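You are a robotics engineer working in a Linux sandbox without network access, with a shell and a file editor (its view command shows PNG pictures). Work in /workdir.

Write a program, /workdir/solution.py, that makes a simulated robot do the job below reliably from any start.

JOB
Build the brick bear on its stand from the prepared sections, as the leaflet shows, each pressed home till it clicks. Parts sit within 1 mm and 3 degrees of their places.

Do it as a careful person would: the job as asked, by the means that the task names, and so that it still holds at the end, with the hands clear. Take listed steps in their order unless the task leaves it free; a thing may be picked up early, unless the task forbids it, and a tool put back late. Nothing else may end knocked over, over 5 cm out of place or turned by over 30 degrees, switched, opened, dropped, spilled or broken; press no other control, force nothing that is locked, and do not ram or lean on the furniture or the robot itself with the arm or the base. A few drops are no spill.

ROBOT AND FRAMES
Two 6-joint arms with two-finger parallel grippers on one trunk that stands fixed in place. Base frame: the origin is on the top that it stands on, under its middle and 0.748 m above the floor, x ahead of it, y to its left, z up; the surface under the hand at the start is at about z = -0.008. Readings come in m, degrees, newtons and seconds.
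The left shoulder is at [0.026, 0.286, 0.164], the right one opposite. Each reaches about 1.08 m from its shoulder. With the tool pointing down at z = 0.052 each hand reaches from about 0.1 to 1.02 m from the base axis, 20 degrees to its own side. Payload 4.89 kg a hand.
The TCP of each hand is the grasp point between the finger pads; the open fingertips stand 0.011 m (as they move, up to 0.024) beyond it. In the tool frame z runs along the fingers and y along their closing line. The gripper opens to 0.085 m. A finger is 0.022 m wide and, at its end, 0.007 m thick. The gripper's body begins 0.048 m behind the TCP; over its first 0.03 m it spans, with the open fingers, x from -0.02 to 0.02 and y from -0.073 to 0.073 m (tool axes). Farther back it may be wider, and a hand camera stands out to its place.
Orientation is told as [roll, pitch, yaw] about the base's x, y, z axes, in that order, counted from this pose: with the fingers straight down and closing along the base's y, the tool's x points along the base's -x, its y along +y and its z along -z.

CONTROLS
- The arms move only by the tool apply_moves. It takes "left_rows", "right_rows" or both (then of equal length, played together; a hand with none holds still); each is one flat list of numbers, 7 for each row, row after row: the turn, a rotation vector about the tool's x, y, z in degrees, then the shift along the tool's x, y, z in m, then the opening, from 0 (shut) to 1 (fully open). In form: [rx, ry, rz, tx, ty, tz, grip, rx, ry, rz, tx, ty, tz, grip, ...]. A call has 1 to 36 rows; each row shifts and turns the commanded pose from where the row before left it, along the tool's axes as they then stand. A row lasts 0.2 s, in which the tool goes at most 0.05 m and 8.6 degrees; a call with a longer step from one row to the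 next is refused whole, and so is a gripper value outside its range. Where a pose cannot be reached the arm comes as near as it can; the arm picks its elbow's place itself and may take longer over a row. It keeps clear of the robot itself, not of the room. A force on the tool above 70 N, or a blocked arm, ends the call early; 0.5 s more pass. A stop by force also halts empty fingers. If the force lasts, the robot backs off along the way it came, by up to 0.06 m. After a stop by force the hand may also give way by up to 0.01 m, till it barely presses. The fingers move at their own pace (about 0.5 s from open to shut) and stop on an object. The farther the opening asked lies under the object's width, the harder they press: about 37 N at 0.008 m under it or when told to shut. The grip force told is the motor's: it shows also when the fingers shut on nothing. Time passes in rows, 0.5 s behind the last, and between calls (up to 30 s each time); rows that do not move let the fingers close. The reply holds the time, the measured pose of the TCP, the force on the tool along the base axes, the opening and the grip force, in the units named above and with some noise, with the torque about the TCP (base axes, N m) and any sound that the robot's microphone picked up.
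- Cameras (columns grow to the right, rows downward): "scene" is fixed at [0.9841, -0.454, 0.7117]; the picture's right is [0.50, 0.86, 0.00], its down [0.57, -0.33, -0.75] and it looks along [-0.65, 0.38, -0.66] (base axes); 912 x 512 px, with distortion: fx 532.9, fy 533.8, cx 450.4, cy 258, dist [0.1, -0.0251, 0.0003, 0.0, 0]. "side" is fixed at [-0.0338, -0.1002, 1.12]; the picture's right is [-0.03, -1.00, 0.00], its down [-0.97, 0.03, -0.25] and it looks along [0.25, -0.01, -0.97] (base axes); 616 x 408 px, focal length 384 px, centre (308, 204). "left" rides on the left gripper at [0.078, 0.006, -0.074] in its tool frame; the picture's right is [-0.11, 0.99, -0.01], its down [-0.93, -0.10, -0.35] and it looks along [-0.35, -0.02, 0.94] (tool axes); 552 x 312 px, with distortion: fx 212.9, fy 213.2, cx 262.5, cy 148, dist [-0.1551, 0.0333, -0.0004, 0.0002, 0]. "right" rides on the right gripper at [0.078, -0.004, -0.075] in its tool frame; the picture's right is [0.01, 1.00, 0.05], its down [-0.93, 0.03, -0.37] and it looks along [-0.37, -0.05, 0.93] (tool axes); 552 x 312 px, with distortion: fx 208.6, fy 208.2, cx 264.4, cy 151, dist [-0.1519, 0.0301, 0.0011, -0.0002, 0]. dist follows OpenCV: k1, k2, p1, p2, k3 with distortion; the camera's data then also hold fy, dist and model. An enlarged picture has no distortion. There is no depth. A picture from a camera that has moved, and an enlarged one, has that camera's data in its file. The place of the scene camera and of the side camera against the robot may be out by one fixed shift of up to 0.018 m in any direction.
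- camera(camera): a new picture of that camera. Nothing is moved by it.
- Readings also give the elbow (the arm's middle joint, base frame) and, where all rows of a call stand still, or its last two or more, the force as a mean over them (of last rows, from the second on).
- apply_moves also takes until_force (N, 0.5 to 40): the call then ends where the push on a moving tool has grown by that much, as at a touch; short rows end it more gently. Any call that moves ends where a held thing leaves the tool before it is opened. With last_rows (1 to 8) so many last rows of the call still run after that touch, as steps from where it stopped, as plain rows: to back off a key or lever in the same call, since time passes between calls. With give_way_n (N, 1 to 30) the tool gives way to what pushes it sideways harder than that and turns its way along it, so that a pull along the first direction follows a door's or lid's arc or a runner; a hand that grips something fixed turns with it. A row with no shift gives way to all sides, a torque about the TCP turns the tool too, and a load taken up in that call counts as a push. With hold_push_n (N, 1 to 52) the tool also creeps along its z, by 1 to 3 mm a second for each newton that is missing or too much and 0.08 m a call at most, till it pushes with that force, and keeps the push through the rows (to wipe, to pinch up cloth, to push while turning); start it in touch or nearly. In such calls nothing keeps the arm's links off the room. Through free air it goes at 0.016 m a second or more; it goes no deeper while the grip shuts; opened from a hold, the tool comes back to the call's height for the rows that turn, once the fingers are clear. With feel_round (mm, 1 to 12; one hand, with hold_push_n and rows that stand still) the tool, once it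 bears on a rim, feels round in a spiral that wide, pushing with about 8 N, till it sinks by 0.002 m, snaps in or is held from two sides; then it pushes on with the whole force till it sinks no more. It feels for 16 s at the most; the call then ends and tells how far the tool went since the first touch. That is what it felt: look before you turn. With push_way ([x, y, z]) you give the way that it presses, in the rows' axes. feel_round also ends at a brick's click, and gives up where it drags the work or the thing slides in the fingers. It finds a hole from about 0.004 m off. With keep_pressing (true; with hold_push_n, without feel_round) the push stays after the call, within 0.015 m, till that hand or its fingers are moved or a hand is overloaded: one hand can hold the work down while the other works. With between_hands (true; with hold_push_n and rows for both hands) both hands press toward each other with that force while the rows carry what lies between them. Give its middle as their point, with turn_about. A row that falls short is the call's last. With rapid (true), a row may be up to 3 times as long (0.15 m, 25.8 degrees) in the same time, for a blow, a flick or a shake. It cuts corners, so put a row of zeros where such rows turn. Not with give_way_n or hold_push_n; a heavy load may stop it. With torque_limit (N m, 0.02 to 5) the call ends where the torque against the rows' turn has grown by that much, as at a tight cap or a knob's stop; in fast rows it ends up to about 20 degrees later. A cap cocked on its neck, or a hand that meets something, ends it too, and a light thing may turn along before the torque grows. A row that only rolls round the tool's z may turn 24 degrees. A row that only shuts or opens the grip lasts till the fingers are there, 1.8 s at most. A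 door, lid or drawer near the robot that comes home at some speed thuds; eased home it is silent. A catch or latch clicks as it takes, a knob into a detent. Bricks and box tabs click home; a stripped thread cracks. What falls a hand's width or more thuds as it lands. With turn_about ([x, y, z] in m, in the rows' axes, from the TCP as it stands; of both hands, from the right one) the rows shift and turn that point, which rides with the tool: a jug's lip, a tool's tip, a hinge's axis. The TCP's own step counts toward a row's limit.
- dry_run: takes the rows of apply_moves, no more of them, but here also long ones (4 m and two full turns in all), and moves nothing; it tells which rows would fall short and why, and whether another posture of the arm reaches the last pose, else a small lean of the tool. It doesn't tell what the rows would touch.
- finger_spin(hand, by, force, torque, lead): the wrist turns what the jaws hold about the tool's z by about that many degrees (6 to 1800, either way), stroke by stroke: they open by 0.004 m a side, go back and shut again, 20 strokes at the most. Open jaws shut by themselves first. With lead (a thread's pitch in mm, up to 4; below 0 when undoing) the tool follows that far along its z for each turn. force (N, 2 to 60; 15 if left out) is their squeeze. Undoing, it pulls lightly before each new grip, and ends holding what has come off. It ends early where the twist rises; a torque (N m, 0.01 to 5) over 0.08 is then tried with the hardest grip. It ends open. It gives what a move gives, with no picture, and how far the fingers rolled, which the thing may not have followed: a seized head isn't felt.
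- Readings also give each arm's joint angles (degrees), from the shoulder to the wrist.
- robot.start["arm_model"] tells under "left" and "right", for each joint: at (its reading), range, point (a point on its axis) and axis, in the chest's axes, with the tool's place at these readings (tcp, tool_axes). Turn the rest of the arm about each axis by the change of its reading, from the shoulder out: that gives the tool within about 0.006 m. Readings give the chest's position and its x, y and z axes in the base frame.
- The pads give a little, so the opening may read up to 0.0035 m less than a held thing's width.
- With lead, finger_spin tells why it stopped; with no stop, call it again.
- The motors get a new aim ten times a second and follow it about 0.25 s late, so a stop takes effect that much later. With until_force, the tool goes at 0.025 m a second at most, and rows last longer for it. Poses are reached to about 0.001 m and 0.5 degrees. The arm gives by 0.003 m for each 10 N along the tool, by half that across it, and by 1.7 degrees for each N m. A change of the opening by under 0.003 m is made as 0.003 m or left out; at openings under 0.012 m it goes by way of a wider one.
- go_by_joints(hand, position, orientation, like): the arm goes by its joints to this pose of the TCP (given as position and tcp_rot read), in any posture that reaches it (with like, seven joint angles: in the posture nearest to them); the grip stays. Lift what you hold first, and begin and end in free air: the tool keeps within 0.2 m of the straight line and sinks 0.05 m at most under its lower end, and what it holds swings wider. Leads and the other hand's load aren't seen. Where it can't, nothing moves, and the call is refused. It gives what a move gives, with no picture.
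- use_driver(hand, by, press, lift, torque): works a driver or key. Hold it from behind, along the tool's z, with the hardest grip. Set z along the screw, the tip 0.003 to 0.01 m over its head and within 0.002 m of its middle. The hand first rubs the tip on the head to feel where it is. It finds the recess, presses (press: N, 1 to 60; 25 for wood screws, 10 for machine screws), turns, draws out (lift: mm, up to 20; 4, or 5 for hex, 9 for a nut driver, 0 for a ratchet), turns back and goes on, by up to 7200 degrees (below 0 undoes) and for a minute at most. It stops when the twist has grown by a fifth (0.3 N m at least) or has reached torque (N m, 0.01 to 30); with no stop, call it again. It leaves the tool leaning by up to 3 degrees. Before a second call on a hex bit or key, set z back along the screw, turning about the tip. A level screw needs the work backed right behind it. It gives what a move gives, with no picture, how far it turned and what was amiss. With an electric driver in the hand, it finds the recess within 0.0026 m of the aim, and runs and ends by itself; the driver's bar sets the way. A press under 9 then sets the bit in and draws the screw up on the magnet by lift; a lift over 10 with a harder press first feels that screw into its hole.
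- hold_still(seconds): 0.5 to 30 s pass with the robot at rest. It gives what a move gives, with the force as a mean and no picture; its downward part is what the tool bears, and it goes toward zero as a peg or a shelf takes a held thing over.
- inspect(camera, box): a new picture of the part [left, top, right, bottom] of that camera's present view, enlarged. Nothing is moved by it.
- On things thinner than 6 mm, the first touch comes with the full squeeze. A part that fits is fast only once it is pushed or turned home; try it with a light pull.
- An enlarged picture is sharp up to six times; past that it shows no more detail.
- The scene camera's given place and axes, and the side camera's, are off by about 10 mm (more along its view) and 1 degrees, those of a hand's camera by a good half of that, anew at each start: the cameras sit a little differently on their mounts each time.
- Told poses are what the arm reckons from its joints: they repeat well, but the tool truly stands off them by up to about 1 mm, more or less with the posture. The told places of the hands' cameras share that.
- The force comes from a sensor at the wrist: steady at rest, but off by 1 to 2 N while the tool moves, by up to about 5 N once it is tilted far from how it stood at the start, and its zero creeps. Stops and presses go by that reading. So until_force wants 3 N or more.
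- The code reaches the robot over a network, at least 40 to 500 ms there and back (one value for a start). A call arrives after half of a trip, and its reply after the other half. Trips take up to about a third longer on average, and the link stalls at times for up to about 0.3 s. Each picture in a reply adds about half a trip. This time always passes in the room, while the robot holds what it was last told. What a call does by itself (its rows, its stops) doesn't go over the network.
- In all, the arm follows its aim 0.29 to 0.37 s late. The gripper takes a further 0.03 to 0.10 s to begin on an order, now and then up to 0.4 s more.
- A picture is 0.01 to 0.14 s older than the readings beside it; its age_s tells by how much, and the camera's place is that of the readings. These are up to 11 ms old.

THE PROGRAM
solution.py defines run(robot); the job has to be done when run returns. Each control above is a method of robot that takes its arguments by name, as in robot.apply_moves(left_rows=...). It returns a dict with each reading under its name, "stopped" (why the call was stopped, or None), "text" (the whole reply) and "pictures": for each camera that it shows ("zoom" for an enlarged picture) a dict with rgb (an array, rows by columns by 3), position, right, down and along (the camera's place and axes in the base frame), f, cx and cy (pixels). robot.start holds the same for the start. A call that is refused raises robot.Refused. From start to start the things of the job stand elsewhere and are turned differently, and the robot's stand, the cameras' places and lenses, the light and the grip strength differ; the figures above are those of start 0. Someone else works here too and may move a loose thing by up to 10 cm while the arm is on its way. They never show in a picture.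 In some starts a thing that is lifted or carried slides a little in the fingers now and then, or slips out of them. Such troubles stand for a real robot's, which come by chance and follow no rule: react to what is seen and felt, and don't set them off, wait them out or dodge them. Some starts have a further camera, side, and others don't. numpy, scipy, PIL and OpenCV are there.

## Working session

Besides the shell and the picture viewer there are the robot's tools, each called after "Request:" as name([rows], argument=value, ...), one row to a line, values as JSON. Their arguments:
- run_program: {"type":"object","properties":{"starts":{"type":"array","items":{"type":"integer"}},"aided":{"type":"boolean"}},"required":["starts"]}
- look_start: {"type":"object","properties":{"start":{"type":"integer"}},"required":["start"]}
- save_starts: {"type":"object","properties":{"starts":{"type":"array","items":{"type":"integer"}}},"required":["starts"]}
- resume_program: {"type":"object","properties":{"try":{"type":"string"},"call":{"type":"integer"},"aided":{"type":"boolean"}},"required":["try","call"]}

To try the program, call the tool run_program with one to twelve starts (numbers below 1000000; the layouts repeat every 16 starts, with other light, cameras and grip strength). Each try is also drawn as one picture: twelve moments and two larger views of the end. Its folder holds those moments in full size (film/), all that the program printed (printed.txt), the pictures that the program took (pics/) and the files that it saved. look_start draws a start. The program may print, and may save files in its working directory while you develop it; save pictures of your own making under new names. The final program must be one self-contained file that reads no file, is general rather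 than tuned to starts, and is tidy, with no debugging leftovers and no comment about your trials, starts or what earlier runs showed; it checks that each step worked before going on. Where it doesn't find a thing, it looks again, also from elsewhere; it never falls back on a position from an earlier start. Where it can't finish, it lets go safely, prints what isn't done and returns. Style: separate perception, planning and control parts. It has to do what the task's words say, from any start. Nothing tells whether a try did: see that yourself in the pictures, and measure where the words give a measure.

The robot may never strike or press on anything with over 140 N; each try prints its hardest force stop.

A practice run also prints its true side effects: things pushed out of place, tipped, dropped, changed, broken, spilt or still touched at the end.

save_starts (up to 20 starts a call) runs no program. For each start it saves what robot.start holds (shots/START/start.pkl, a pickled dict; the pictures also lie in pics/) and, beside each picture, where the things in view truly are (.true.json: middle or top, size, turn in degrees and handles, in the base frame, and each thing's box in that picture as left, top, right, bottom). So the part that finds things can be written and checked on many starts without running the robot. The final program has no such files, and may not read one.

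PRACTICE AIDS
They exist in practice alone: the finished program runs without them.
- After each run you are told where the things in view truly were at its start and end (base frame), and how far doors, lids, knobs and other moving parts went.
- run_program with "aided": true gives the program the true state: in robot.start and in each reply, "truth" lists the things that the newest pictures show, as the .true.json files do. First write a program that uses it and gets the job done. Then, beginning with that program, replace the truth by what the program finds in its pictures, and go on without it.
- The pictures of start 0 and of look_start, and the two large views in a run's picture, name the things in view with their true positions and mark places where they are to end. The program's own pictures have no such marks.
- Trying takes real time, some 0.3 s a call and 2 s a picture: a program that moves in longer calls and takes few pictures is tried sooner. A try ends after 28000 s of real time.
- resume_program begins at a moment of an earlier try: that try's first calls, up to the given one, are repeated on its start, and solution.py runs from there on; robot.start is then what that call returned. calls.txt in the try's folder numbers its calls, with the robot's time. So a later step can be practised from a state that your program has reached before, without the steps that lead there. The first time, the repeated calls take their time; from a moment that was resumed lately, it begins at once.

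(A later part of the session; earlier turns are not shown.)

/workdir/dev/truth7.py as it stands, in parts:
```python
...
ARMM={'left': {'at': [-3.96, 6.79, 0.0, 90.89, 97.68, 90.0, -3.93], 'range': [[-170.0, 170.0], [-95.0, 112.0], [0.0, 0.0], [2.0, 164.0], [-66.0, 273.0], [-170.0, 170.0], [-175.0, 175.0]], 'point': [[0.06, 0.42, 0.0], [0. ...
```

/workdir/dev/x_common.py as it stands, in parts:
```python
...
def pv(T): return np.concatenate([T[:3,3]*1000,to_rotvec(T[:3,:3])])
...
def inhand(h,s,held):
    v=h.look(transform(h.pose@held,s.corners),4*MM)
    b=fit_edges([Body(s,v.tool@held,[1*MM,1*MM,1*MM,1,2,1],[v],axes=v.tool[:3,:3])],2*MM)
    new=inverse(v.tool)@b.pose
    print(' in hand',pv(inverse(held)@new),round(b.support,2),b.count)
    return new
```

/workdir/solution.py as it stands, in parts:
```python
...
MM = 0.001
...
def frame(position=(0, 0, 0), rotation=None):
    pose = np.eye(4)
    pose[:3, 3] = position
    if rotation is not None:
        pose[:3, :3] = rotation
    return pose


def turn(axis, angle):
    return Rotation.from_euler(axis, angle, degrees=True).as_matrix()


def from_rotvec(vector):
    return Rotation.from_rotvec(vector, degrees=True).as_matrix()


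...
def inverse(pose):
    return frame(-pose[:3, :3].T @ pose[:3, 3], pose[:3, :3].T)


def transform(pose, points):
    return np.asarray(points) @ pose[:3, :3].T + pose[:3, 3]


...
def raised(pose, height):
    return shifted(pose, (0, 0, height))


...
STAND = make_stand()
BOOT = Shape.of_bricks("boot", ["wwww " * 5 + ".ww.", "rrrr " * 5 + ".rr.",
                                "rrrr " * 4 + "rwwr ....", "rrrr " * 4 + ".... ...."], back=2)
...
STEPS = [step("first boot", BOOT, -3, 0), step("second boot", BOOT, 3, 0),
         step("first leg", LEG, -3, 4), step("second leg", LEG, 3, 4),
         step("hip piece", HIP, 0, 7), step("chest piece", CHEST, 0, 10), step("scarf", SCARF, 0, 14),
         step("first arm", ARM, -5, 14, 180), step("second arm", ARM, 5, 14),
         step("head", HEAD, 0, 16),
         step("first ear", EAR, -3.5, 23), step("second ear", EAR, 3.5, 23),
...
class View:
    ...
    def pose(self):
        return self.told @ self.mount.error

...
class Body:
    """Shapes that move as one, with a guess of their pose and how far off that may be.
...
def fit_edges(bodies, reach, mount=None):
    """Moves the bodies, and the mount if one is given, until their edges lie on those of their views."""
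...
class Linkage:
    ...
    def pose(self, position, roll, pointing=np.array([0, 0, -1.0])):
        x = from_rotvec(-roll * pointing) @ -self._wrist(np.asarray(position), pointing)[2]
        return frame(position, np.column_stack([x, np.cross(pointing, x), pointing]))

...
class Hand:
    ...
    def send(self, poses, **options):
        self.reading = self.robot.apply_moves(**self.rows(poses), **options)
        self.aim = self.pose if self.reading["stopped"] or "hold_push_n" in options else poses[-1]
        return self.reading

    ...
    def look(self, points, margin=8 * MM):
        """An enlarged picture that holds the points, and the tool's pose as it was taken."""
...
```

Request:
run_program(starts=[7,23,39,55], aided=true)

```text
start 7: the program ran to its end; ended at 85 s after 48 calls; force stops 0; side effects: bear stand is still touched; bear boot0 is still touched; picture: runs/014_start7/film.png
truly, at the start (base frame, m): weighted stand middle [0.318, 0.004, 0.005], turned -103.0 degrees; brick bear boot middle [0.217, 0.172, 0.009], turned 62.0 degrees; brick bear boot middle [0.393, 0.238, 0.009], turned 8.0 degrees; brick bear leg middle [0.338, 0.352, 0.006], turned -145.0 degrees; brick bear leg middle [0.438, -0.152, 0.006], turned -23.0 degrees; brick bear hip piece middle [0.309, -0.29, 0.006], turned -47.0 degrees; brick bear chest piece middle [0.503, 0.141, 0.009], turned -67.0 degrees; brick bear scarf middle [0.251, -0.138, 0.003], turned 43.0 degrees; brick bear arm middle [0.256, 0.449, 0.015], turned -103.0 degrees; brick bear arm middle [0.281, 0.169, 0.015], turned 144.0 degrees; brick bear head middle [0.44, -0.036, 0.019], turned 125.0 degrees; brick bear ear middle [0.429, 0.082, 0.005], turned -3.0 degrees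; brick bear ear middle [0.514, -0.276, 0.005], turned 21.0 degrees; brick bear hat middle [0.347, -0.178, 0.009], turned -81.0 degrees; leaflet middle [0.656, -0.01, 0.125], turned -93.0 degrees
truly, at the end (base frame, m): weighted stand middle [0.318, 0.004, 0.004], turned -103.0 degrees; brick bear boot middle [0.315, 0.03, 0.026], turned -103.0 degrees; brick bear boot middle [0.393, 0.238, 0.009], turned 8.0 degrees; brick bear leg middle [0.338, 0.352, 0.006], turned -145.0 degrees; brick bear leg middle [0.438, -0.152, 0.006], turned -23.0 degrees; brick bear hip piece middle [0.309, -0.29, 0.006], turned -47.0 degrees; brick bear chest piece middle [0.503, 0.141, 0.009], turned -67.0 degrees; brick bear scarf middle [0.251, -0.138, 0.003], turned 43.0 degrees; brick bear arm middle [0.256, 0.449, 0.015], turned -103.0 degrees; brick bear arm middle [0.281, 0.169, 0.015], turned 144.0 degrees; brick bear head middle [0.44, -0.036, 0.019], turned 125.0 degrees; brick bear ear middle [0.429, 0.082, 0.005], turned -3.0 degrees; brick bear ear middle [0.514, -0.276, 0.005], turned 21.0 degrees; brick bear hat middle [0.347, -0.178, 0.009], turned -81.0 degrees; leaflet middle [0.656, -0.01, 0.125], turned -93.0 degrees

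start 23: the program ran to its end; ended at 85 s after 44 calls; force stops 0; side effects: bear boot0 is still touched; picture: runs/014_start23/film.png
truly, at the start (base frame, m): weighted stand middle [0.318, 0.004, 0.005], turned -103.0 degrees; brick bear boot middle [0.217, 0.172, 0.009], turned 62.0 degrees; brick bear boot middle [0.393, 0.238, 0.009], turned 8.0 degrees; brick bear leg middle [0.338, 0.352, 0.006], turned -145.0 degrees; brick bear leg middle [0.438, -0.152, 0.006], turned -23.0 degrees; brick bear hip piece middle [0.309, -0.29, 0.006], turned -47.0 degrees; brick bear chest piece middle [0.503, 0.141, 0.009], turned -67.0 degrees; brick bear scarf middle [0.251, -0.138, 0.003], turned 43.0 degrees; brick bear arm middle [0.256, 0.449, 0.015], turned -103.0 degrees; brick bear arm middle [0.281, 0.169, 0.015], turned 144.0 degrees; brick bear head middle [0.44, -0.036, 0.019], turned 125.0 degrees; brick bear ear middle [0.429, 0.082, 0.005], turned -3.0 degrees; brick bear ear middle [0.514, -0.276, 0.005], turned 21.0 degrees; brick bear hat middle [0.347, -0.178, 0.009], turned -81.0 degrees; leaflet middle [0.656, -0.01, 0.125], turned -93.0 degrees
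truly, at the end (base frame, m): weighted stand middle [0.318, 0.004, 0.005], turned -103.0 degrees; brick bear boot middle [0.316, 0.029, 0.027], turned -103.0 degrees; brick bear boot middle [0.393, 0.238, 0.009], turned 8.0 degrees; brick bear leg middle [0.338, 0.352, 0.006], turned -145.0 degrees; brick bear leg middle [0.438, -0.152, 0.006], turned -23.0 degrees; brick bear hip piece middle [0.309, -0.29, 0.006], turned -47.0 degrees; brick bear chest piece middle [0.503, 0.141, 0.009], turned -67.0 degrees; brick bear scarf middle [0.251, -0.138, 0.003], turned 43.0 degrees; brick bear arm middle [0.256, 0.449, 0.015], turned -103.0 degrees; brick bear arm middle [0.281, 0.169, 0.015], turned 144.0 degrees; brick bear head middle [0.44, -0.036, 0.019], turned 125.0 degrees; brick bear ear middle [0.429, 0.082, 0.005], turned -3.0 degrees; brick bear ear middle [0.514, -0.276, 0.005], turned 21.0 degrees; brick bear hat middle [0.347, -0.178, 0.009], turned -81.0 degrees; leaflet middle [0.656, -0.01, 0.125], turned -93.0 degrees

start 39: the program ran to its end; ended at 85 s after 48 calls; force stops 0; side effects: bear boot0 is still touched; picture: runs/014_start39/film.png
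truly, at the start (base frame, m): weighted stand middle [0.318, 0.004, 0.005], turned -103.0 degrees; brick bear boot middle [0.217, 0.172, 0.009], turned 62.0 degrees; brick bear boot middle [0.393, 0.238, 0.009], turned 8.0 degrees; brick bear leg middle [0.338, 0.352, 0.006], turned -145.0 degrees; brick bear leg middle [0.438, -0.152, 0.006], turned -23.0 degrees; brick bear hip piece middle [0.309, -0.29, 0.006], turned -47.0 degrees; brick bear chest piece middle [0.503, 0.141, 0.009], turned -67.0 degrees; brick bear scarf middle [0.251, -0.138, 0.003], turned 43.0 degrees; brick bear arm middle [0.256, 0.449, 0.015], turned -103.0 degrees; brick bear arm middle [0.281, 0.169, 0.015], turned 144.0 degrees; brick bear head middle [0.44, -0.036, 0.019], turned 125.0 degrees; brick bear ear middle [0.429, 0.082, 0.005], turned -3.0 degrees; brick bear ear middle [0.514, -0.276, 0.005], turned 21.0 degrees; brick bear hat middle [0.347, -0.178, 0.009], turned -81.0 degrees; leaflet middle [0.656, -0.01, 0.125], turned -93.0 degrees
truly, at the end (base frame, m): weighted stand middle [0.318, 0.004, 0.005], turned -103.0 degrees; brick bear boot middle [0.316, 0.03, 0.027], turned -103.0 degrees; brick bear boot middle [0.393, 0.238, 0.009], turned 8.0 degrees; brick bear leg middle [0.338, 0.352, 0.006], turned -145.0 degrees; brick bear leg middle [0.438, -0.152, 0.006], turned -23.0 degrees; brick bear hip piece middle [0.309, -0.29, 0.006], turned -47.0 degrees; brick bear chest piece middle [0.503, 0.141, 0.009], turned -67.0 degrees; brick bear scarf middle [0.251, -0.138, 0.003], turned 43.0 degrees; brick bear arm middle [0.256, 0.449, 0.015], turned -103.0 degrees; brick bear arm middle [0.281, 0.169, 0.015], turned 144.0 degrees; brick bear head middle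 [0.44, -0.036, 0.019], turned 125.0 degrees; brick bear ear middle [0.429, 0.082, 0.005], turned -3.0 degrees; brick bear ear middle [0.514, -0.276, 0.005], turned 21.0 degrees; brick bear hat middle [0.347, -0.178, 0.009], turned -81.0 degrees; leaflet middle [0.656, -0.01, 0.125], turned -93.0 degrees

start 55: the program ran to its end; ended at 93 s after 51 calls; force stops 0; side effects: bear stand is still touched; bear boot0 is still touched; picture: runs/014_start55/film.png
truly, at the start (base frame, m): weighted stand middle [0.318, 0.004, 0.005], turned -103.0 degrees; brick bear boot middle [0.217, 0.172, 0.009], turned 62.0 degrees; brick bear boot middle [0.393, 0.238, 0.009], turned 8.0 degrees; brick bear leg middle [0.338, 0.352, 0.006], turned -145.0 degrees; brick bear leg middle [0.438, -0.152, 0.006], turned -23.0 degrees; brick bear hip piece middle [0.309, -0.29, 0.006], turned -47.0 degrees; brick bear chest piece middle [0.503, 0.14, 0.009], turned -67.0 degrees; brick bear scarf middle [0.251, -0.138, 0.003], turned 43.0 degrees; brick bear arm middle [0.256, 0.449, 0.015], turned -103.0 degrees; brick bear arm middle [0.281, 0.169, 0.015], turned 144.0 degrees; brick bear head middle [0.44, -0.036, 0.019], turned 125.0 degrees; brick bear ear middle [0.429, 0.082, 0.005], turned -3.0 degrees; brick bear ear middle [0.513, -0.276, 0.005], turned 21.0 degrees; brick bear hat middle [0.346, -0.179, 0.009], turned -81.0 degrees; leaflet middle [0.656, -0.011, 0.125], turned -93.0 degrees
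truly, at the end (base frame, m): weighted stand middle [0.318, 0.004, 0.004], turned -103.0 degrees; brick bear boot middle [0.316, 0.031, 0.027], turned -104.0 degrees; brick bear boot middle [0.393, 0.238, 0.009], turned 8.0 degrees; brick bear leg middle [0.338, 0.352, 0.006], turned -145.0 degrees; brick bear leg middle [0.438, -0.152, 0.006], turned -23.0 degrees; brick bear hip piece middle [0.309, -0.29, 0.006], turned -47.0 degrees; brick bear chest piece middle [0.503, 0.14, 0.009], turned -67.0 degrees; brick bear scarf middle [0.251, -0.138, 0.003], turned 43.0 degrees; brick bear arm middle [0.256, 0.449, 0.015], turned -103.0 degrees; brick bear arm middle [0.281, 0.169, 0.015], turned 144.0 degrees; brick bear head middle [0.44, -0.036, 0.019], turned 125.0 degrees; brick bear ear middle [0.429, 0.082, 0.005], turned -3.0 degrees; brick bear ear middle [0.513, -0.276, 0.005], turned 21.0 degrees; brick bear hat middle [0.346, -0.179, 0.009], turned -81.0 degrees; leaflet middle [0.656, -0.011, 0.125], turned -93.0 degrees
```

```bash
cd /workdir; cut -c1-140 runs/014_start7/log.txt | sed 's/  */ /g'
```

```text
mount [-2.71 0.84 -3.45 0.39 -0.26 -0.32] 0.8201548812764715
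boot seen [-1.35 -0.05 -0.1 0.01 -0. 0.44] 0.87
 width 0.0476 0.048
 in hand [-0.2 -0.15 0.31 0.06 -0.34 0.16] 0.81 121
 bear [-0.45 -0.41 0.18 0.01 -0.03 0.07] 0.93 195 49.6
 hover [-1.41 -0.32 3.21 -0.06 -0.01 -0.08]
 hover [ 0.33 0.6 3.2 -0.06 -0.01 -0.08]
 hover [-0. -0.2 3.21 -0.06 -0.01 -0.08]
 down [-0.06 -0.42 1.71 -0.06 -0.01 -0.08] [ 0.53 0.1 -0.06] [-0. 0.14 -0.01] 
 down [-0.06 -0.42 1.41 -0.06 -0.01 -0.08] [-0.34 0.05 0.35] [ 0.02 -0.02 0. ] 
 down [-0.02 -0.42 1.31 -0.06 -0.11 -0.08] [ 0.09 -0.34 2.44] [ 0.05 -0.03 -0.02] 
 down [-0.01 -0.38 1.32 0.04 -0.11 -0.08] [ 0.74 -0.9 5.11] [ 0.06 -0.06 -0.02] 
 down [-0. -0.33 1.33 0.14 -0.11 -0.18] [ 1.35 -1.51 7.68] [ 0.07 -0.13 -0.04] 
 down [-0.1 -0.36 1.33 0.14 -0.11 -0.18] [ 1.93 -2.09 10.26] [ 0.09 -0.15 -0.05] 
 down [-0.12 -0.22 1.35 0.24 -0.11 -0.18] [ 2.51 -2.66 12.82] [ 0.12 -0.14 -0.06] 
 down [-0.18 -0.24 1.25 0.24 -0.21 -0.18] [ 3.2 -3.16 15.44] [ 0.12 -0.23 -0.05] 
 down [-0.18 -0.24 1.25 0.24 -0.21 -0.18] [ 3.91 -3.6 18.05] [ 0.2 -0.2 -0.05] 
 down [-0.18 -0.2 1.26 0.34 -0.22 -0.18] [ 4.52 -4.13 20.62] [ 0.16 -0.22 -0.05] 
 down [-0.24 -0.14 1.15 0.24 -0.11 -0.18] [ 5.38 -4.27 23.33] [ 0.14 -0.19 -0.04] 
 down [-0.16 -0.12 1.15 0.24 -0.11 -0.08] [ 6.29 -4.25 25.89] [ 0.06 -0.18 -0.04] 
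 down [-0.61 -0.16 -0.87 0.14 -0.01 -0.08] [ 5.33 -3.58 23.96] [ 0.02 -0.03 -0.02] 
 down [-0.6 -0.14 -0.97 0.15 0.19 -0.08] [ 3.46 -2.63 25.28] [ 0.06 0.01 -0.01] 
 down [-0.24 0.21 -3.01 -0.15 0.09 -0.17] [ 1.96 -2.13 23. ] [-0.28 -0.03 0. ] 
 down [-0.24 0.21 -3.01 -0.15 0.09 -0.17] [ 2.55 -2.79 25.63] [ 0.15 -0.23 0.14] 
 down [-0.2 0.21 -3.11 -0.16 -0.01 -0.17] [ 3.17 -3.18 28.21] [ 0.11 -0.26 0.15] 
FAILED
```

```bash
cd /workdir && for s in 23 39 55; do echo == $s; cut -c1-140 runs/014_start$s/log.txt | sed 's/  */ /g' | awk 'NR<6 || NR%2==0'; done; cat runs/009_start7/out.txt | cut -c1-200 | sed 's/  */ /g' | head -50
```

```text
== 23
mount [-5.17 5.15 16.91 -0.33 0.06 0.03] 0.8729060457362448
boot seen [ 0.33 -0.73 -0.41 0.01 -0. 0.06] 0.86
 width 0.048 0.048
 in hand [-0.76 -0.63 -1.14 0.05 0.95 -0.13] 0.81 122
 bear [-0.06 -0.04 -0.08 0.03 -0.02 0.09] 0.93 156 52.6
 hover [-0.49 -0.45 3.71 -0.12 0.32 -0.33]
 down [ 0.52 0.2 2.64 0.19 -0.08 0.17] [-0.3 -0.05 0.08] [ 0.02 -0.03 0.01] 
 down [ 0.4 0.27 1.44 0.19 -0.08 0.17] [-0.25 -0.17 2.74] [ 0.04 -0.02 0.01] 
 down [ 0.4 0.32 1.45 0.29 -0.08 0.18] [ 0.83 -0.74 5.97] [ 0.03 -0.04 -0.01] 
 down [0.35 0.36 1.37 0.38 0.02 0.18] [ 2.41 -1.69 11.21] [ 0.06 -0.06 -0.02] 
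 down [0.23 0.44 1.37 0.38 0.02 0.18] [ 4.02 -2.47 16.46] [ 0.12 -0.05 -0.02] 
 down [0.24 0.39 1.26 0.28 0.02 0.07] [ 5.6 -3.33 21.62] [ 0.13 -0.05 -0.03] 
 down [ 0.13 0.47 1.13 0.09 -0.08 0.17] [ 6.71 -3.41 26.85] [-0.07 -0.13 0. ] 
FAILED
== 39
mount [ 3.76 5.31 3.96 -0.41 0.45 -0.16] 0.85354992405433
boot seen [ 0.13 0.34 -0.43 0.01 0. -0.27] 0.82
 width 0.0481 0.048
 in hand [ 0.55 -0.21 -1.38 -0.1 1.02 -0.2 ] 0.81 119
 bear [-0.29 0.34 -0.29 -0. -0.03 0.04] 0.93 191 50.8
 hover [-0.3 -0.35 3.91 -0.31 0.13 -0.15]
 hover [-0.66 0.29 3.91 -0.31 0.13 -0.15]
 hover [ 0.19 0.6 3.81 -0.31 0.13 -0.15]
 down [-0.54 0.21 2.31 -0.31 0.13 -0.15] [ 0.48 -0.08 -0.25] [ 0.05 0.07 -0.01] 
 down [-0.59 0.41 1.41 -0.31 0.13 -0.15] [ 0.39 0.06 -0.12] [-0. 0.05 -0. ] 
 down [-0.6 0.4 1.34 -0.11 0.23 -0.25] [0.09 1.67 5.01] [ 0.06 0.12 -0.01] 
 down [-0.64 0.4 1.34 -0.11 0.33 -0.25] [ 1.55 0.94 10.25] [ 0.05 0.07 -0.01] 
 down [-0.74 0.37 1.24 -0.11 0.33 -0.25] [ 2.91 0.25 15.47] [ 0.03 0.07 -0.01] 
 down [-0.83 0.35 1.24 -0.11 0.33 -0.25] [ 4.31 -0.48 20.74] [ 0.02 0.04 -0.01] 
 down [-0.86 0.43 1.22 -0.21 0.53 -0.15] [ 3.13 -2.4 25.55] [-0.01 0.1 0. ] 
FAILED
== 55
mount [ -2.76 -4.05 -10.84 -0.07 -0.22 0.11] 0.7344626210175541
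boot seen [-0.71 -0.62 -0.24 0.01 0. 0.36] 0.73
 width 0.0477 0.048
 in hand [ 1. 0.08 0.68 0.41 -0.07 0.26] 0.4 120
 bear [-0.45 -0.27 0.12 0. -0.03 -0. ] 0.79 206 50.8
 hover [-0.27 -0.56 5.72 0.06 -0.16 -0.28]
 hover [-0.11 -0.1 5.82 0.06 -0.06 -0.28]
 down [ 0.23 0.38 5.82 0.06 -0.16 -0.28] [1.65 0.02 5.05] [ 0.01 -0.09 -0.01] 
 down [ 0.11 0.5 5.73 0.16 -0.16 -0.28] [ 2.74 -0.65 10.12] [-0.03 -0.12 -0.02] 
 down [ 0.01 0.44 5.64 0.26 0.14 -0.28] [ 1.56 -1.27 14.73] [-0.02 -0.06 0. ] 
 down [-0.21 0.75 4.35 0.36 0.24 -0.18] [ 2.35 -2.19 16.93] [ 0.04 -0.06 -0.01] 
 down [-0.31 0.73 3.95 0.36 0.24 -0.18] [ 3.94 -2.85 21.53] [-0.03 -0.12 0.01] 
 down [-0.23 0.67 3.97 0.46 0.14 -0.28] [ 4.75 -3.57 24.72] [ 0.02 -0.11 -0.05] 
 down [-1.02 0.79 -0.73 0.46 0.24 -0.28] [ 4. -2.85 19.17] [ 0.05 -0.04 -0.03] 
 down [-1. 0.61 -2.46 0.26 0.24 -0.28] [ 0.34 -2.24 18.73] [-0.02 -0.13 -0.04] 
 down [-1. 0.61 -2.46 0.26 0.24 -0.28] [ 1.5 -3.06 24.01] [-0.06 -0.14 -0.03] 
 down [-1. 0.61 -2.56 0.26 0.24 -0.28] [ 2.86 -3.87 29.16] [-0.07 -0.18 -0.02] 
arrive [0. 0. 0.] -> [ 0. -0.41 -0.7 0.1 0. 0.35]
wait [0. 0. 0.] -> [-0.22 -0.36 -0.6 0.1 0. 0.35]
wait [0. 0. 0.] -> [-0.22 -0.36 -0.6 0.1 0. 0.35]
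wait [0. 0. 0.] -> [-0.22 -0.36 -0.6 0.1 0. 0.35]
wait [0. 0. 0.] -> [-0.22 -0.36 -0.6 0.1 0. 0.35]
wait [0. 0. 0.] -> [-0.22 -0.36 -0.6 0.1 0. 0.35]
step [0.3 0. 0. ] -> [-0.22 -0.36 -0.6 0.1 0. 0.35]
step [0.6 0. 0. ] -> [-0.22 -0.36 -0.6 0.1 0. 0.35]
step [0.9 0. 0. ] -> [ 0.75 -0.12 -0.7 0.1 0. 0.35]
step [0.6 0. 0. ] -> [ 0.66 -0.14 -0.6 0.1 0. 0.35]
step [0.3 0. 0. ] -> [ 0.66 -0.14 -0.6 0.1 0. 0.35]
step [0. 0. 0.] -> [-0.39 -0.1 -0.5 0.1 0. 0.35]
step [-0.3 -0. 0. ] -> [-0.39 -0.1 -0.5 0.1 0. 0.35]
step [0. 0. 0.] -> [-0.39 -0.1 -0.5 0.1 0. 0.35]
step [0. 0.3 0. ] -> [-0.39 -0.1 -0.5 0.1 0. 0.35]
step [-0. 0.6 0. ] -> [-0.39 -0.1 -0.5 0.1 0. 0.35]
step [0. 0.9 0. ] -> [-0.2 0.78 -0.5 0.1 0. 0.35]
step [-0. 0.6 0. ] -> [-0.2 0.78 -0.4 0.1 0. 0.35]
step [0. 0.3 0. ] -> [-0.27 -0.17 -0.3 0.1 0. 0.35]
step [0. 0. 0.] -> [-0.29 -0.07 -0.3 0.1 0. 0.35]
step [-0. -0.3 0. ] -> [-0.29 -0.07 -0.3 0.1 0. 0.35]
step [0. 0. 0.] -> [-0.29 -0.07 -0.3 0.1 0. 0.35]
up [ 0. 0. -30.] -> [ -0.34 -0.29 -30.3 0.1 0. 0.35]
down [0. 0. 0.] -> [-0.29 -0.49 -0.4 0.1 0. 0.35]
wait [0. 0. 0.] -> [-0.19 -0.46 -0.3 0.1 0. 0.35]
up [ 0. 0. -30.] -> [ -0.36 -0.19 -30.8 0.1 0. 0.35]
down [0. 0. 0.] -> [-0.1 -0.44 -0.2 0.1 0. 0.35]
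wait [0. 0. 0.] -> [-0.02 -0.32 -0.1 0.1 0. 0.35]
arrive [0. 0. 0.] -> [ 0.14 -0.14 0.4 -0.1 -0.1 0.03]
wait [0. 0. 0.] -> [ 0.14 -0.28 0.3 -0.2 -0.1 0.03]
wait [0. 0. 0.] -> [ 0.21 -0.21 0.3 -0.2 -0.1 0.03]
wait [0. 0. 0.] -> [ 0.21 -0.21 0.3 -0.2 -0.1 0.03]
wait [0. 0. 0.] -> [ 0.14 -0.28 0.3 -0.2 -0.1 0.03]
wait [0. 0. 0.] -> [ 0.21 -0.21 0.3 -0.2 -0.1 0.03]
step [0.3 0. 0. ] -> [ 0.21 -0.21 0.3 -0.2 -0.1 0.03]
step [0.6 0. 0. ] -> [ 0.21 -0.21 0.3 -0.2 -0.1 0.03]
step [0.9 0. 0. ] -> [ 0.21 -0.21 0.3 -0.2 -0.1 0.03]
step [0.6 0. 0. ] -> [ 0.14 -0.28 0.3 -0.2 -0.1 0.03]
step [0.3 0. 0. ] -> [ 0.14 -0.28 0.3 -0.2 -0.1 0.03]
step [0. 0. 0.] -> [ 0.14 -0.28 0.3 -0.2 -0.1 0.03]
step [-0.3 0. 0. ] -> [ 0.21 -0.21 0.3 -0.2 -0.1 0.03]
step [0. 0. 0.] -> [ 0.14 -0.28 0.3 -0.2 -0.1 0.03]
step [0. 0.3 0. ] -> [ 0.21 -0.21 0.3 -0.2 -0.1 0.03]
step [-0. 0.6 0. ] -> [ 0.57 0.99 0.3 -0.2 -0.1 0.03]
step [0. 0.9 0. ] -> [ 0.49 0.92 0.3 -0.2 -0.1 0.03]
step [-0. 0.6 0. ] -> [ 0.49 0.92 0.3 -0.2 -0.1 0.03]
step [0. 0.3 0. ] -> [ 0.49 0.92 0.3 -0.2 -0.1 0.03]
step [0. 0. 0.] -> [ 0.14 -0.28 0.2 -0.2 -0.1 0.03]
step [-0. -0.3 0. ] -> [ 0.14 -0.28 0.2 -0.2 -0.1 0.03]
step [0. 0. 0.] -> [ 0.14 -0.28 0.2 -0.2 -0.1 0.03]
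```

```bash
cd /workdir && cut -c1-260 runs/008_start7/printed.txt | sed 's/  */ /g' | head -50; sed -n '/^def run/,$p' runs/008_start7/solution.py | tail -32; cut -c1-200 runs/009_start7/out.txt | sed 's/  */ /g' | grep -v -E '^(wait|step|up|down|arrive) ' | head -60
```

```text
mount [-2.08 0.82 -3.43 0.41 -0.41 -0.33] 0.8437992707323226
closed 0.0
{'stopped': "stopped in row 14 (right hand): the force on the tool changed by as much as was asked; the commanded pose now lies on the row's line, as far along as the tool got", 'time': 35.5, 'position': [0.317, 0.0036, 0.0353], 'tcp_rot': [-0.2, -0.3, 77.0], 
{'stopped': None, 'time': 37.0, 'position': [0.317, 0.0036, 0.0353], 'tcp_rot': [-0.2, -0.3, 77.0], 'ft_force': [-0.1, -0.1, 1.0], 'mean force': [0.0, 0.03, 0.61], 'ft_torque': [-0.02, 0.03, -0.01], 'gripper_width': 0.0, 'grip_force': 29.0}
{'stopped': None, 'time': 38.5, 'position': [0.317, 0.0036, 0.0353], 'tcp_rot': [-0.2, -0.3, 77.0], 'ft_force': [0.1, 0.1, 0.3], 'mean force': [0.02, 0.0, 0.57], 'ft_torque': [-0.01, 0.04, -0.01], 'gripper_width': 0.0, 'grip_force': 28.9}
{'stopped': None, 'time': 40.0, 'position': [0.317, 0.0036, 0.0353], 'tcp_rot': [-0.2, -0.3, 77.0], 'ft_force': [-0.5, -0.2, 3.5], 'mean force': [-0.39, -0.36, 3.05], 'ft_torque': [-0.07, 0.04, -0.02], 'gripper_width': 0.0, 'grip_force': 26.4}
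{'stopped': None, 'time': 41.5, 'position': [0.317, 0.0036, 0.0353], 'tcp_rot': [-0.2, -0.3, 77.0], 'ft_force': [-0.3, -0.2, 3.1], 'mean force': [-0.36, -0.29, 3.12], 'ft_torque': [-0.06, 0.06, 0.0], 'gripper_width': 0.0, 'grip_force': 25.9}
boot seen [-1.08 -0.02 -0.09 0. -0. 0.47] 0.84
 width 0.0476 0.048
 in hand [ 0.48 0.19 -0.36 0.33 -0.47 0.08] 0.77 120
 in hand [ 0.05 -0.04 -0.11 -0.24 0.99 -0.26] 0.78 120
stand [-0.09 0.53 -0.12 0. -0.02 0.08] 0.784244091235834
offset (4, 0)
 2 [ 4.32 0.14 -1.78 0.29 -0.05 -0.04] [0.42 0.93 0.3 ] None
 1 [ 4.44 0.22 -1.58 0.19 -0.05 -0.04] [-0.06 0.73 -2.4 ] None
 0 [ 4.44 0.22 -1.58 0.19 -0.05 -0.04] [-1.02 0.22 -5.19] None
 -1 [ 4.44 0.22 -1.58 0.19 -0.05 -0.04] [-1.63 -0.06 -8.28] None
 -2 [ 4.54 0.2 -1.58 0.19 -0.05 -0.04] [ -2.57 -0.46 -10.48] None
offset (2.5, 0)
 2 [ 2.4 0.27 -1.86 -0.21 -0.25 -0.04] [-0.21 -0.47 0.3 ] None
 1 [ 2.4 0.27 -1.56 -0.21 -0.15 -0.04] [-0.14 -0.08 -2.1 ] None
 0 [ 2.4 0.27 -1.56 -0.21 -0.25 -0.04] [-0.66 -0.06 -3.09] None
 -1 [ 2.5 0.25 -1.56 -0.31 -0.15 -0.04] [-1.4 -0.51 -5.49] None
 -2 [ 2.5 0.25 -1.56 -0.31 -0.15 -0.04] [-1.73 -0.96 -8.08] None
offset (1.8, 0)
 2 [ 1.41 -0.01 -1.85 -0.21 -0.25 -0.04] [ 0.18 -0.55 -0.6 ] None
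 1 [ 1.44 0.08 -1.35 -0.31 -0.25 -0.04] [-0.12 -0.9 -1.4 ] None
 0 [ 1.44 0.08 -1.35 -0.31 -0.25 -0.04] [-0.56 -1.42 -3.19] None
 -1 [ 1.53 0.06 -1.35 -0.31 -0.25 -0.04] [-1.43 -1.53 -5.59] None
 -2 [ 1.53 0.06 -1.35 -0.31 -0.25 -0.04] [-2.19 -2.08 -8.08] None
offset (1.2, 0)
 2 [ 1.44 0.08 -1.55 0.09 0.45 -0.04] [ 0.84 0.11 -0.51] None
 1 [ 1.44 0.08 -1.55 0.09 0.35 -0.04] [ 0.54 -0.23 -2.61] None
 0 [ 1.44 0.08 -1.55 0.09 0.35 -0.04] [-0.33 -0.76 -5.3 ] None
 -1 [ 1.46 0.18 -1.55 0.09 0.35 -0.04] [-0.83 -1.06 -7.99] None
 -2 [ 1.56 0.16 -1.55 0.09 0.25 -0.04] [ -1.43 -1.34 -10.29] None
offset (0, 1.2)
 2 [ 0.43 2.46 -2.14 0.29 -0.05 -0.04] [-0.25 0.26 -0.1 ] None
 1 [ 0.37 2.17 -1.44 0.19 -0.05 -0.04] [ 0.23 0.15 -1.5 ] None
 0 [ 0.37 2.17 -1.44 0.19 -0.05 -0.04] [ 0.11 0.17 -3.2 ] None
 -1 [ 0.37 2.17 -1.44 0.19 -0.05 -0.04] [-0.61 -0.18 -5.59] None
 -2 [ 0.28 2.19 -1.44 0.19 0.15 -0.04] [ 1.46 -0.04 -7.51] None
offset (0.6, 0)
 2 [ 0.43 0.21 -1.94 -0.2 -0.25 0.46] [-0.11 -0.9 -0.7 ] None
 1 [ 0.59 -0.03 -1.24 -0.2 -0.25 0.46] [-0.11 -1.31 -1.3 ] None
 0 [ 0.57 -0.13 -1.04 -0.3 -0.25 0.46] [-0.14 -0.9 -3.6 ] None
 -1 [ 0.57 -0.13 -0.84 -0.3 -0.25 0.46] [-0.75 -1.69 -5.79] None
 -2 [ 0.68 -0.15 -0.34 -0.3 -0.25 0.46] [-1.11 -1.41 -7.69] None
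offset (0, 0)
 2 [ 0.56 0.38 -4.04 -0.21 0.35 -0.14] [-0.1 -0.29 -3.3 ] None
    h=Rr
    S=calib(h,TT[0][1])
    h.set_opening(0); print('closed',h.width)
    P=S@tool_down([0,0,0.016+0.024+0.01],0)
    h.move(raised(P,0.02));h.settle(P)
    r=h.send([raised(P,-k*MM) for k in range(1,20)],until_force=4); print(brief(r,h.side),S[2,3]+0.04)
    for i in range(4):
        r=h.send([raised(h.aim,-0.5*MM*(i>0))]*4); print(brief(r,h.side))
    h.move(raised(P,0.05),rest=3);h.aim=h.pose
    st=STEPS[0]; s,T=TT[1]
    held=fetch(h,s,T,S@st.place,0.15)
    held=inhand(h,s,held)
    P=S@st.place@inverse(held)
    h.move(raised(P,0.06)); h.settle(raised(P,0.04))
    held=inhand(h,s,held)
    v=h.look(transform(S,STAND.corners)); v.screens.append((s.boxes+[[-MM],[2*MM]],v.tool@held))
    b=fit_edges([Body(STAND,S,[2*MM,2*MM,.5*MM,.1,.1,2],[v])],2*MM); print('stand',pv(inverse(S)@b.pose),b.support); S=b.pose
    P=S@st.place@inverse(held)
    for off in ((4,0),(2.5,0),(1.8,0),(1.2,0),(0,1.2),(0.6,0),(0,0)):
        Q=P@frame([off[0]*MM,off[1]*MM,0])
        h.settle(raised(Q,4*MM)); f0=h.force
        print('offset',off)
        for z in (2,1,0,-1,-2):
            r=h.send([raised(Q,z*MM)]*4); print('  ',z,pv(inverse(P)@h.pose),(h.force-f0)@P[:3,:3],r.get('sound'))
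        h.look(transform(h.pose@held,s.corners),4*MM)
    for z in range(-3,-14,-1):
        r=h.send([raised(Q,z*MM)]*4); print('  ',z,pv(inverse(P)@h.pose),(h.force-f0)@P[:3,:3],[l for l in r['text'].split('\n') if 'sound' in l or 'click' in l])
    print(brief(r,h.side))
    inhand(h,s,held)
    h.move(Q,2*MM); h.set_opening(0.06); h.move(raised(Q,0.06),0.02,rest=3)
    v=h.look(transform(S@st.place,s.corners))
    b=fit_edges([Body(s,S@st.place,[2*MM,2*MM,2*MM,2,2,2],[v])],2*MM); print('placed',pv(inverse(S@st.place)@b.pose),b.support)
```

```bash
cd /workdir && grep -o "'time': [0-9.]*" runs/010_start7/log.txt | tr '\n' ' '; grep -E " (23[0-9]|22[5-9])\.[0-9] s" runs/010_start7/calls.txt | tr '\n' ';'; sed -n '22,32p' runs/014_start7/calls.txt | tr '\n' ';'
cat > dev/x_resume.py <<'E'
import builtins
def log(*a): builtins.print(*a,file=open('log.txt','a'))
print=log
class Proxy:
    def __init__(s,r):
        s.r=r; s.start=dict(r.hold_still(seconds=0.5)); s.start['arm_model']=ARMM
        s.start['pictures']={h:r.camera(camera=h)['pictures'][h] for h in('right',)}
    def __getattr__(s,k): return getattr(s.r,k)
def state(h,held,goal,f0=0,t0=0):
    r=h.reading
    return pv(inverse(goal)@h.pose@held),(np.array(r.get(h.side+'_mean force',h.force))-f0)@goal[:3,:3],(np.array(r[h.side+'_ft_torque'])-t0)@goal[:3,:3],r.get('heard','')
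E
cat > dev/x7.py <<'E'
def run(robot):
    robot=Proxy(robot); h=Hand(robot,'right'); h.opening=0
    goal=frame(h.pose[:3,3],turn('z',-103)); held=inverse(h.pose)@goal
    def go(tag,d=(0,0,0),w=(0,0,0)):
        h.send([frame(h.aim[:3,3]+goal[:3,:3]@np.array(d)*MM,from_rotvec(goal[:3,:3]@np.array(w))@h.aim[:3,:3])]*5); s=state(h,held,goal); log(tag,*s); return 'pop' in s[3]
    go('rest')
    for k in range(3): go('down',(0,0,-1))
    for name,d,w in (('y',(0,1,0),(0,0,0)),('x',(1,0,0),(0,0,0)),('rx',(0,0,0),(.5,0,0)),('rz',(0,0,0),(0,0,.5))):
        for n in range(1,6):
            if go(name,d,w): break
        go('back',-n*np.array(d),-n*np.array(w)); go('press',(0,0,-3)); go('ease',(0,0,3))
    go('unload',(0,0,3))
    for n in range(4): go('y free',(0,1,0))
E
cat src/*.py dev/x_common.py dev/truth7.py dev/x_resume.py dev/x7.py > solution.py
```

```text
'time': 59.3 'time': 99.0 'time': 129.9 'time': 163.0 'time': 200.1 'time': 230.1 'time': 264.4 153 225.4 s apply_moves;154 226.7 s apply_moves;155 230.1 s apply_moves;156 231.6 s apply_moves;157 233.7 s apply_moves;158 233.8 s inspect;159 234.7 s apply_moves;160 237.0 s apply_moves;161 238.7 s apply_moves;162 238.7 s inspect;22 42.6 s apply_moves;23 47.9 s apply_moves;24 49.6 s apply_moves;25 49.7 s inspect;26 49.8 s inspect;27 51.1 s apply_moves;28 52.4 s apply_moves;29 53.5 s apply_moves;30 54.6 s apply_moves;31 56.1 s apply_moves;32 57.8 s apply_moves;
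```

Request:
resume_program(try="010_start7", call=155, aided=true)

```text
start 7: the program ran to its end; ended at 298 s after 41 calls; force stops 0; side effects: bear chest0 is still touched; picture: runs/015_start7/film.png
truly, at the start (base frame, m): weighted stand middle [0.318, 0.004, 0.005], turned -103.0 degrees; brick bear boot middle [0.217, 0.172, 0.009], turned 62.0 degrees; brick bear boot middle [0.393, 0.238, 0.009], turned 8.0 degrees; brick bear leg middle [0.338, 0.352, 0.006], turned -145.0 degrees; brick bear leg middle [0.438, -0.152, 0.006], turned -23.0 degrees; brick bear hip piece middle [0.309, -0.29, 0.006], turned -47.0 degrees; brick bear chest piece middle [0.503, 0.141, 0.009], turned -67.0 degrees; brick bear scarf middle [0.251, -0.138, 0.003], turned 43.0 degrees; brick bear arm middle [0.256, 0.449, 0.015], turned -103.0 degrees; brick bear arm middle [0.281, 0.169, 0.015], turned 144.0 degrees; brick bear head middle [0.44, -0.036, 0.019], turned 125.0 degrees; brick bear ear middle [0.429, 0.082, 0.005], turned -3.0 degrees; brick bear ear middle [0.514, -0.276, 0.005], turned 21.0 degrees; brick bear hat middle [0.347, -0.178, 0.009], turned -81.0 degrees; leaflet middle [0.656, -0.01, 0.125], turned -93.0 degrees
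truly, at the end (base frame, m): weighted stand middle [0.318, 0.003, 0.005], turned -103.0 degrees; brick bear boot middle [0.315, 0.028, 0.026], turned -103.0 degrees; brick bear boot middle [0.305, -0.019, 0.026], turned -103.0 degrees; brick bear leg middle [0.323, 0.026, 0.048], turned -103.0 degrees; brick bear leg middle [0.313, -0.021, 0.048], turned 77.0 degrees; brick bear hip piece middle [0.318, 0.002, 0.067], turned -103.0 degrees; brick bear chest piece middle [0.319, 0.002, 0.09], turned -103.0 degrees; brick bear scarf middle [0.251, -0.138, 0.003], turned 43.0 degrees; brick bear arm middle [0.256, 0.449, 0.015], turned -103.0 degrees; brick bear arm middle [0.281, 0.169, 0.015], turned 144.0 degrees; brick bear head middle [0.44, -0.036, 0.019], turned 125.0 degrees; brick bear ear middle [0.429, 0.082, 0.005], turned -3.0 degrees; brick bear ear middle [0.514, -0.276, 0.005], turned 21.0 degrees; brick bear hat middle [0.347, -0.178, 0.009], turned -81.0 degrees; leaflet middle [0.656, -0.01, 0.125], turned -93.0 degrees
```

```bash
cd /workdir && cat runs/015_start7/log.txt | sed 's/  */ /g'
python3 - <<'E'
import pickle
d=pickle.load(open('runs/014_start7/first_boot.pkl','rb'))
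open('dev/x8.py','w').write("ST=%r\n"%{k:(v.tolist() if hasattr(v,'tolist') else v) for k,v in d.items()}+'''
def run(robot):
    robot=Proxy(robot); h=Hand(robot,'right'); h.opening=0
    goal,held=np.array(ST['goal']),np.array(ST['held']); rng=np.random.default_rng(0); D=[]
    h.mount.error=np.array(ST['mount'])
    for k in range(45):
        off=np.append(rng.uniform(-1.1,1.1,2),3.2)*MM
        h.send([goal@frame(off,from_rotvec(np.append(rng.uniform(-.5,.5,2),0)))@inverse(held)]*4); a=state(h,held,goal)
        e=a[0][2]-1.5
        h.send([raised(h.aim,-(e+1.6)*MM)]*5); b=state(h,held,goal,np.array(h.reading['right_mean force'])*0)
        log(a[0][:2],b[0],b[1]-a[1],b[3]); D.append((a,b))
        if 'click' in b[3]: break
        h.send([raised(h.aim,5*MM)]*2)
    pickle.dump(D,open('data.pkl','wb'))
    h.send([raised(h.aim,20*MM)]*4)
    inhand(h,BOOT,held)
    S=goal@inverse(STEPS[0].place)
    v=h.look(transform(S,STAND.corners)); v.screens.append((BOOT.boxes+[[-MM],[2*MM]],v.tool@held))
    b=fit_edges([Body(STAND,S,[2*MM,2*MM,.5*MM,.1,.1,2],[v])],2*MM); print('stand',pv(inverse(S)@b.pose),b.support)
''')
E
cat src/*.py dev/x_common.py dev/truth7.py dev/x_resume.py dev/x8.py > solution.py
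```

```text
rest [0. 0. 0.1 0. 0. 0. ] [-0.4 -0.65 -0.09] [ 0.06 -0.02 -0.01] 
down [0. 0. 0. 0. 0. 0.] [ 0.08 -0.92 3. ] [0.07 0.01 0.05] 
down [0. 0. 0. 0. 0. 0.] [ 0.64 -1.22 5.88] [ 0.04 -0.19 0. ] 
down [-0.02 0.1 0. 0. 0. 0. ] [ 1.29 -1.6 8.44] [ 0.06 -0.3 0.06] 
y [ 0.03 0.31 0. -0.2 0. -0. ] [ 1. -4. 8.64] [0.02 0.12 0.09] 
y [ 0.23 0.77 0.1 -0.5 0. -0. ] [ 3.5 -6.94 9.78] [-0.15 -0.02 0.05] 
y [ 0.28 0.99 0.2 -0.6 0. -0. ] [ 3.72 -7.71 9.86] [-0.21 -0.07 0.05] 
y [ 0.46 1.54 0.2 -0.9 0.1 -0.01] [ 2.72 -9.2 10.15] [-0.38 -0.02 -0.03] pop, pop
back [ 0.08 0.53 0.3 -0. -0.1 0. ] [ 2.04 -0.42 7.94] [-0.04 -0.09 0.07] click
press [ 0.08 0.53 0.3 -0. -0.1 0. ] [ 3.6 -2.17 15.67] [ 0.02 -0.12 0.08] 
ease [0.18 0.55 0.2 0. 0. 0. ] [ 1.95 -1.09 8.21] [-0.06 0.12 -0.03] click
x [ 0.3 0.48 0.2 0. 0.1 -0. ] [-1.3 -0.43 7.37] [-0.04 -0.02 0.01] 
x [0.54 0.33 0.2 0. 0.2 0. ] [-4.41 -0.26 6.67] [-0.02 -0.19 0.05] 
x [0.76 0.28 0.3 0. 0.4 0. ] [-7.82 -1.94 6.37] [ 0. 0.07 -0.02] 
x [0.85 0.3 0.3 0. 0.4 0. ] [-8.01 -2.02 6.28] [-0.01 0.02 -0.02] 
x [2.43 0.15 0.5 0. 0.6 0. ] [-8.7 -1.68 5.58] [-0.02 0.15 0. ] 
back [1.29 0.19 0. 0. 0. 0. ] [6.47 0.62 8.26] [-0.09 0.02 0.04] 
press [1.17 0.27 0. 0. 0. 0. ] [ 7.25 -2.4 16.18] [-0.13 0.1 0.05] 
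ease [ 1.15 0.37 0. -0. -0.1 0. ] [ 5.22 -1.21 9.01] [-0.12 -0.28 0.06] 
rx [ 0.97 0.22 0. 0.2 -0.3 0. ] [ 4.65 -1.4 9.18] [-0.26 -0.33 -0.08] 
rx [ 1. 0.13 0. 0.3 -0.2 0. ] [ 4.14 -0.9 9.34] [-0.4 -0.31 -0.03] 
rx [ 0.99 -0.28 0.1 0.7 -0.2 0.01] [ 5.63 -1.55 9.62] [-0.49 -0.07 -0.01] 
rx [ 0.91 -0.82 0.2 1.2 -0.2 0.01] [ 5.41 -2.12 9.39] [-0.53 -0.13 -0.04] pop, pop
back [ 0.82 -0.01 0.2 0.3 -0.3 0.1 ] [4.54 0.27 8.46] [-0.02 -0.14 -0.01] click, click
press [ 0.78 0.18 0.2 0.1 -0.3 0.1 ] [ 7.03 -2.31 16.35] [-0.1 -0.15 0.02] 
ease [ 0.78 0.18 0.2 0.1 -0.2 0.1 ] [ 1.75 -0.96 8.39] [-0.08 -0.1 0.02] 
rz [ 0.73 0.37 0.2 0.1 -0.3 0.4 ] [ 5.24 -1.55 8.88] [-0.15 -0.1 -0.16] 
rz [ 0.8 0.08 0.1 0.3 -0.2 0.6 ] [2.63 1.41 7.93] [-0.1 -0.17 -0.21] 
rz [ 0.71 0.47 0.1 -0.1 -0.3 0.8 ] [ 5.66 -1.08 8.79] [ 0. -0.06 -0.21] 
rz [ 0.85 0.3 0.1 0.1 -0.2 1.2 ] [2.9 0.83 8.52] [-0.04 -0.21 -0.34] 
rz [ 0.61 0.45 0.1 0.2 -0.3 1.7 ] [5.26 1.26 8.77] [-0.06 -0.04 -0.32] 
back [ 0.64 0.35 0.1 0. -0.2 0.3 ] [2.86 1.07 8.42] [0.11 0.21 0.09] 
press [ 0.61 0.45 0. 0. -0.2 0.3 ] [ 4.71 0.3 15.47] [ 0.12 -0.39 -0.03] 
ease [ 0.61 0.45 0. 0. -0.2 0.3 ] [2.92 1.23 8.66] [ 0.14 0.11 -0.01] 
unload [ 0.68 0.16 0.1 0. -0.2 0.2 ] [1.05 2.2 0.94] [ 0.15 0.15 -0.05] 
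y free [ 0.66 0.25 0.1 -0.1 -0.2 0.2 ] [ 3.58 -0.63 1.63] [ 0.13 0. -0.02] 
y free [ 0.7 0.98 0.1 -0.5 -0.2 0.2 ] [ 3.16 -3.21 1.46] [ 0.03 0.02 -0.03] 
y free [ 0.78 1.51 0.1 -0.8 -0.2 0.29] [ 2.59 -4.93 2.06] [-0.13 0.01 0.05] pop, pop
y free [ 0.73 1.71 0.1 -0.9 -0.2 0.29] [ 2.3 -5.84 2.05] [-0.2 0.02 0.01] 
```

Request:
resume_program(try="014_start7", call=28, aided=true)

```text
start 7: the program ran to its end; ended at 249 s after 140 calls; force stops 0; side effects: bear boot0 is still touched; picture: runs/016_start7/film.png
truly, at the start (base frame, m): weighted stand middle [0.318, 0.004, 0.005], turned -103.0 degrees; brick bear boot middle [0.217, 0.172, 0.009], turned 62.0 degrees; brick bear boot middle [0.393, 0.238, 0.009], turned 8.0 degrees; brick bear leg middle [0.338, 0.352, 0.006], turned -145.0 degrees; brick bear leg middle [0.438, -0.152, 0.006], turned -23.0 degrees; brick bear hip piece middle [0.309, -0.29, 0.006], turned -47.0 degrees; brick bear chest piece middle [0.503, 0.141, 0.009], turned -67.0 degrees; brick bear scarf middle [0.251, -0.138, 0.003], turned 43.0 degrees; brick bear arm middle [0.256, 0.449, 0.015], turned -103.0 degrees; brick bear arm middle [0.281, 0.169, 0.015], turned 144.0 degrees; brick bear head middle [0.44, -0.036, 0.019], turned 125.0 degrees; brick bear ear middle [0.429, 0.082, 0.005], turned -3.0 degrees; brick bear ear middle [0.514, -0.276, 0.005], turned 21.0 degrees; brick bear hat middle [0.347, -0.178, 0.009], turned -81.0 degrees; leaflet middle [0.656, -0.01, 0.125], turned -93.0 degrees
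truly, at the end (base frame, m): weighted stand middle [0.318, 0.004, 0.005], turned -103.0 degrees; brick bear boot middle [0.316, 0.029, 0.05], turned -103.0 degrees; brick bear boot middle [0.393, 0.238, 0.009], turned 8.0 degrees; brick bear leg middle [0.338, 0.352, 0.006], turned -145.0 degrees; brick bear leg middle [0.438, -0.152, 0.006], turned -23.0 degrees; brick bear hip piece middle [0.309, -0.29, 0.006], turned -47.0 degrees; brick bear chest piece middle [0.503, 0.141, 0.009], turned -67.0 degrees; brick bear scarf middle [0.251, -0.138, 0.003], turned 43.0 degrees; brick bear arm middle [0.256, 0.449, 0.015], turned -103.0 degrees; brick bear arm middle [0.281, 0.169, 0.015], turned 144.0 degrees; brick bear head middle [0.44, -0.036, 0.019], turned 125.0 degrees; brick bear ear middle [0.429, 0.082, 0.005], turned -3.0 degrees; brick bear ear middle [0.514, -0.276, 0.005], turned 21.0 degrees; brick bear hat middle [0.347, -0.178, 0.009], turned -81.0 degrees; leaflet middle [0.656, -0.01, 0.125], turned -93.0 degrees
```

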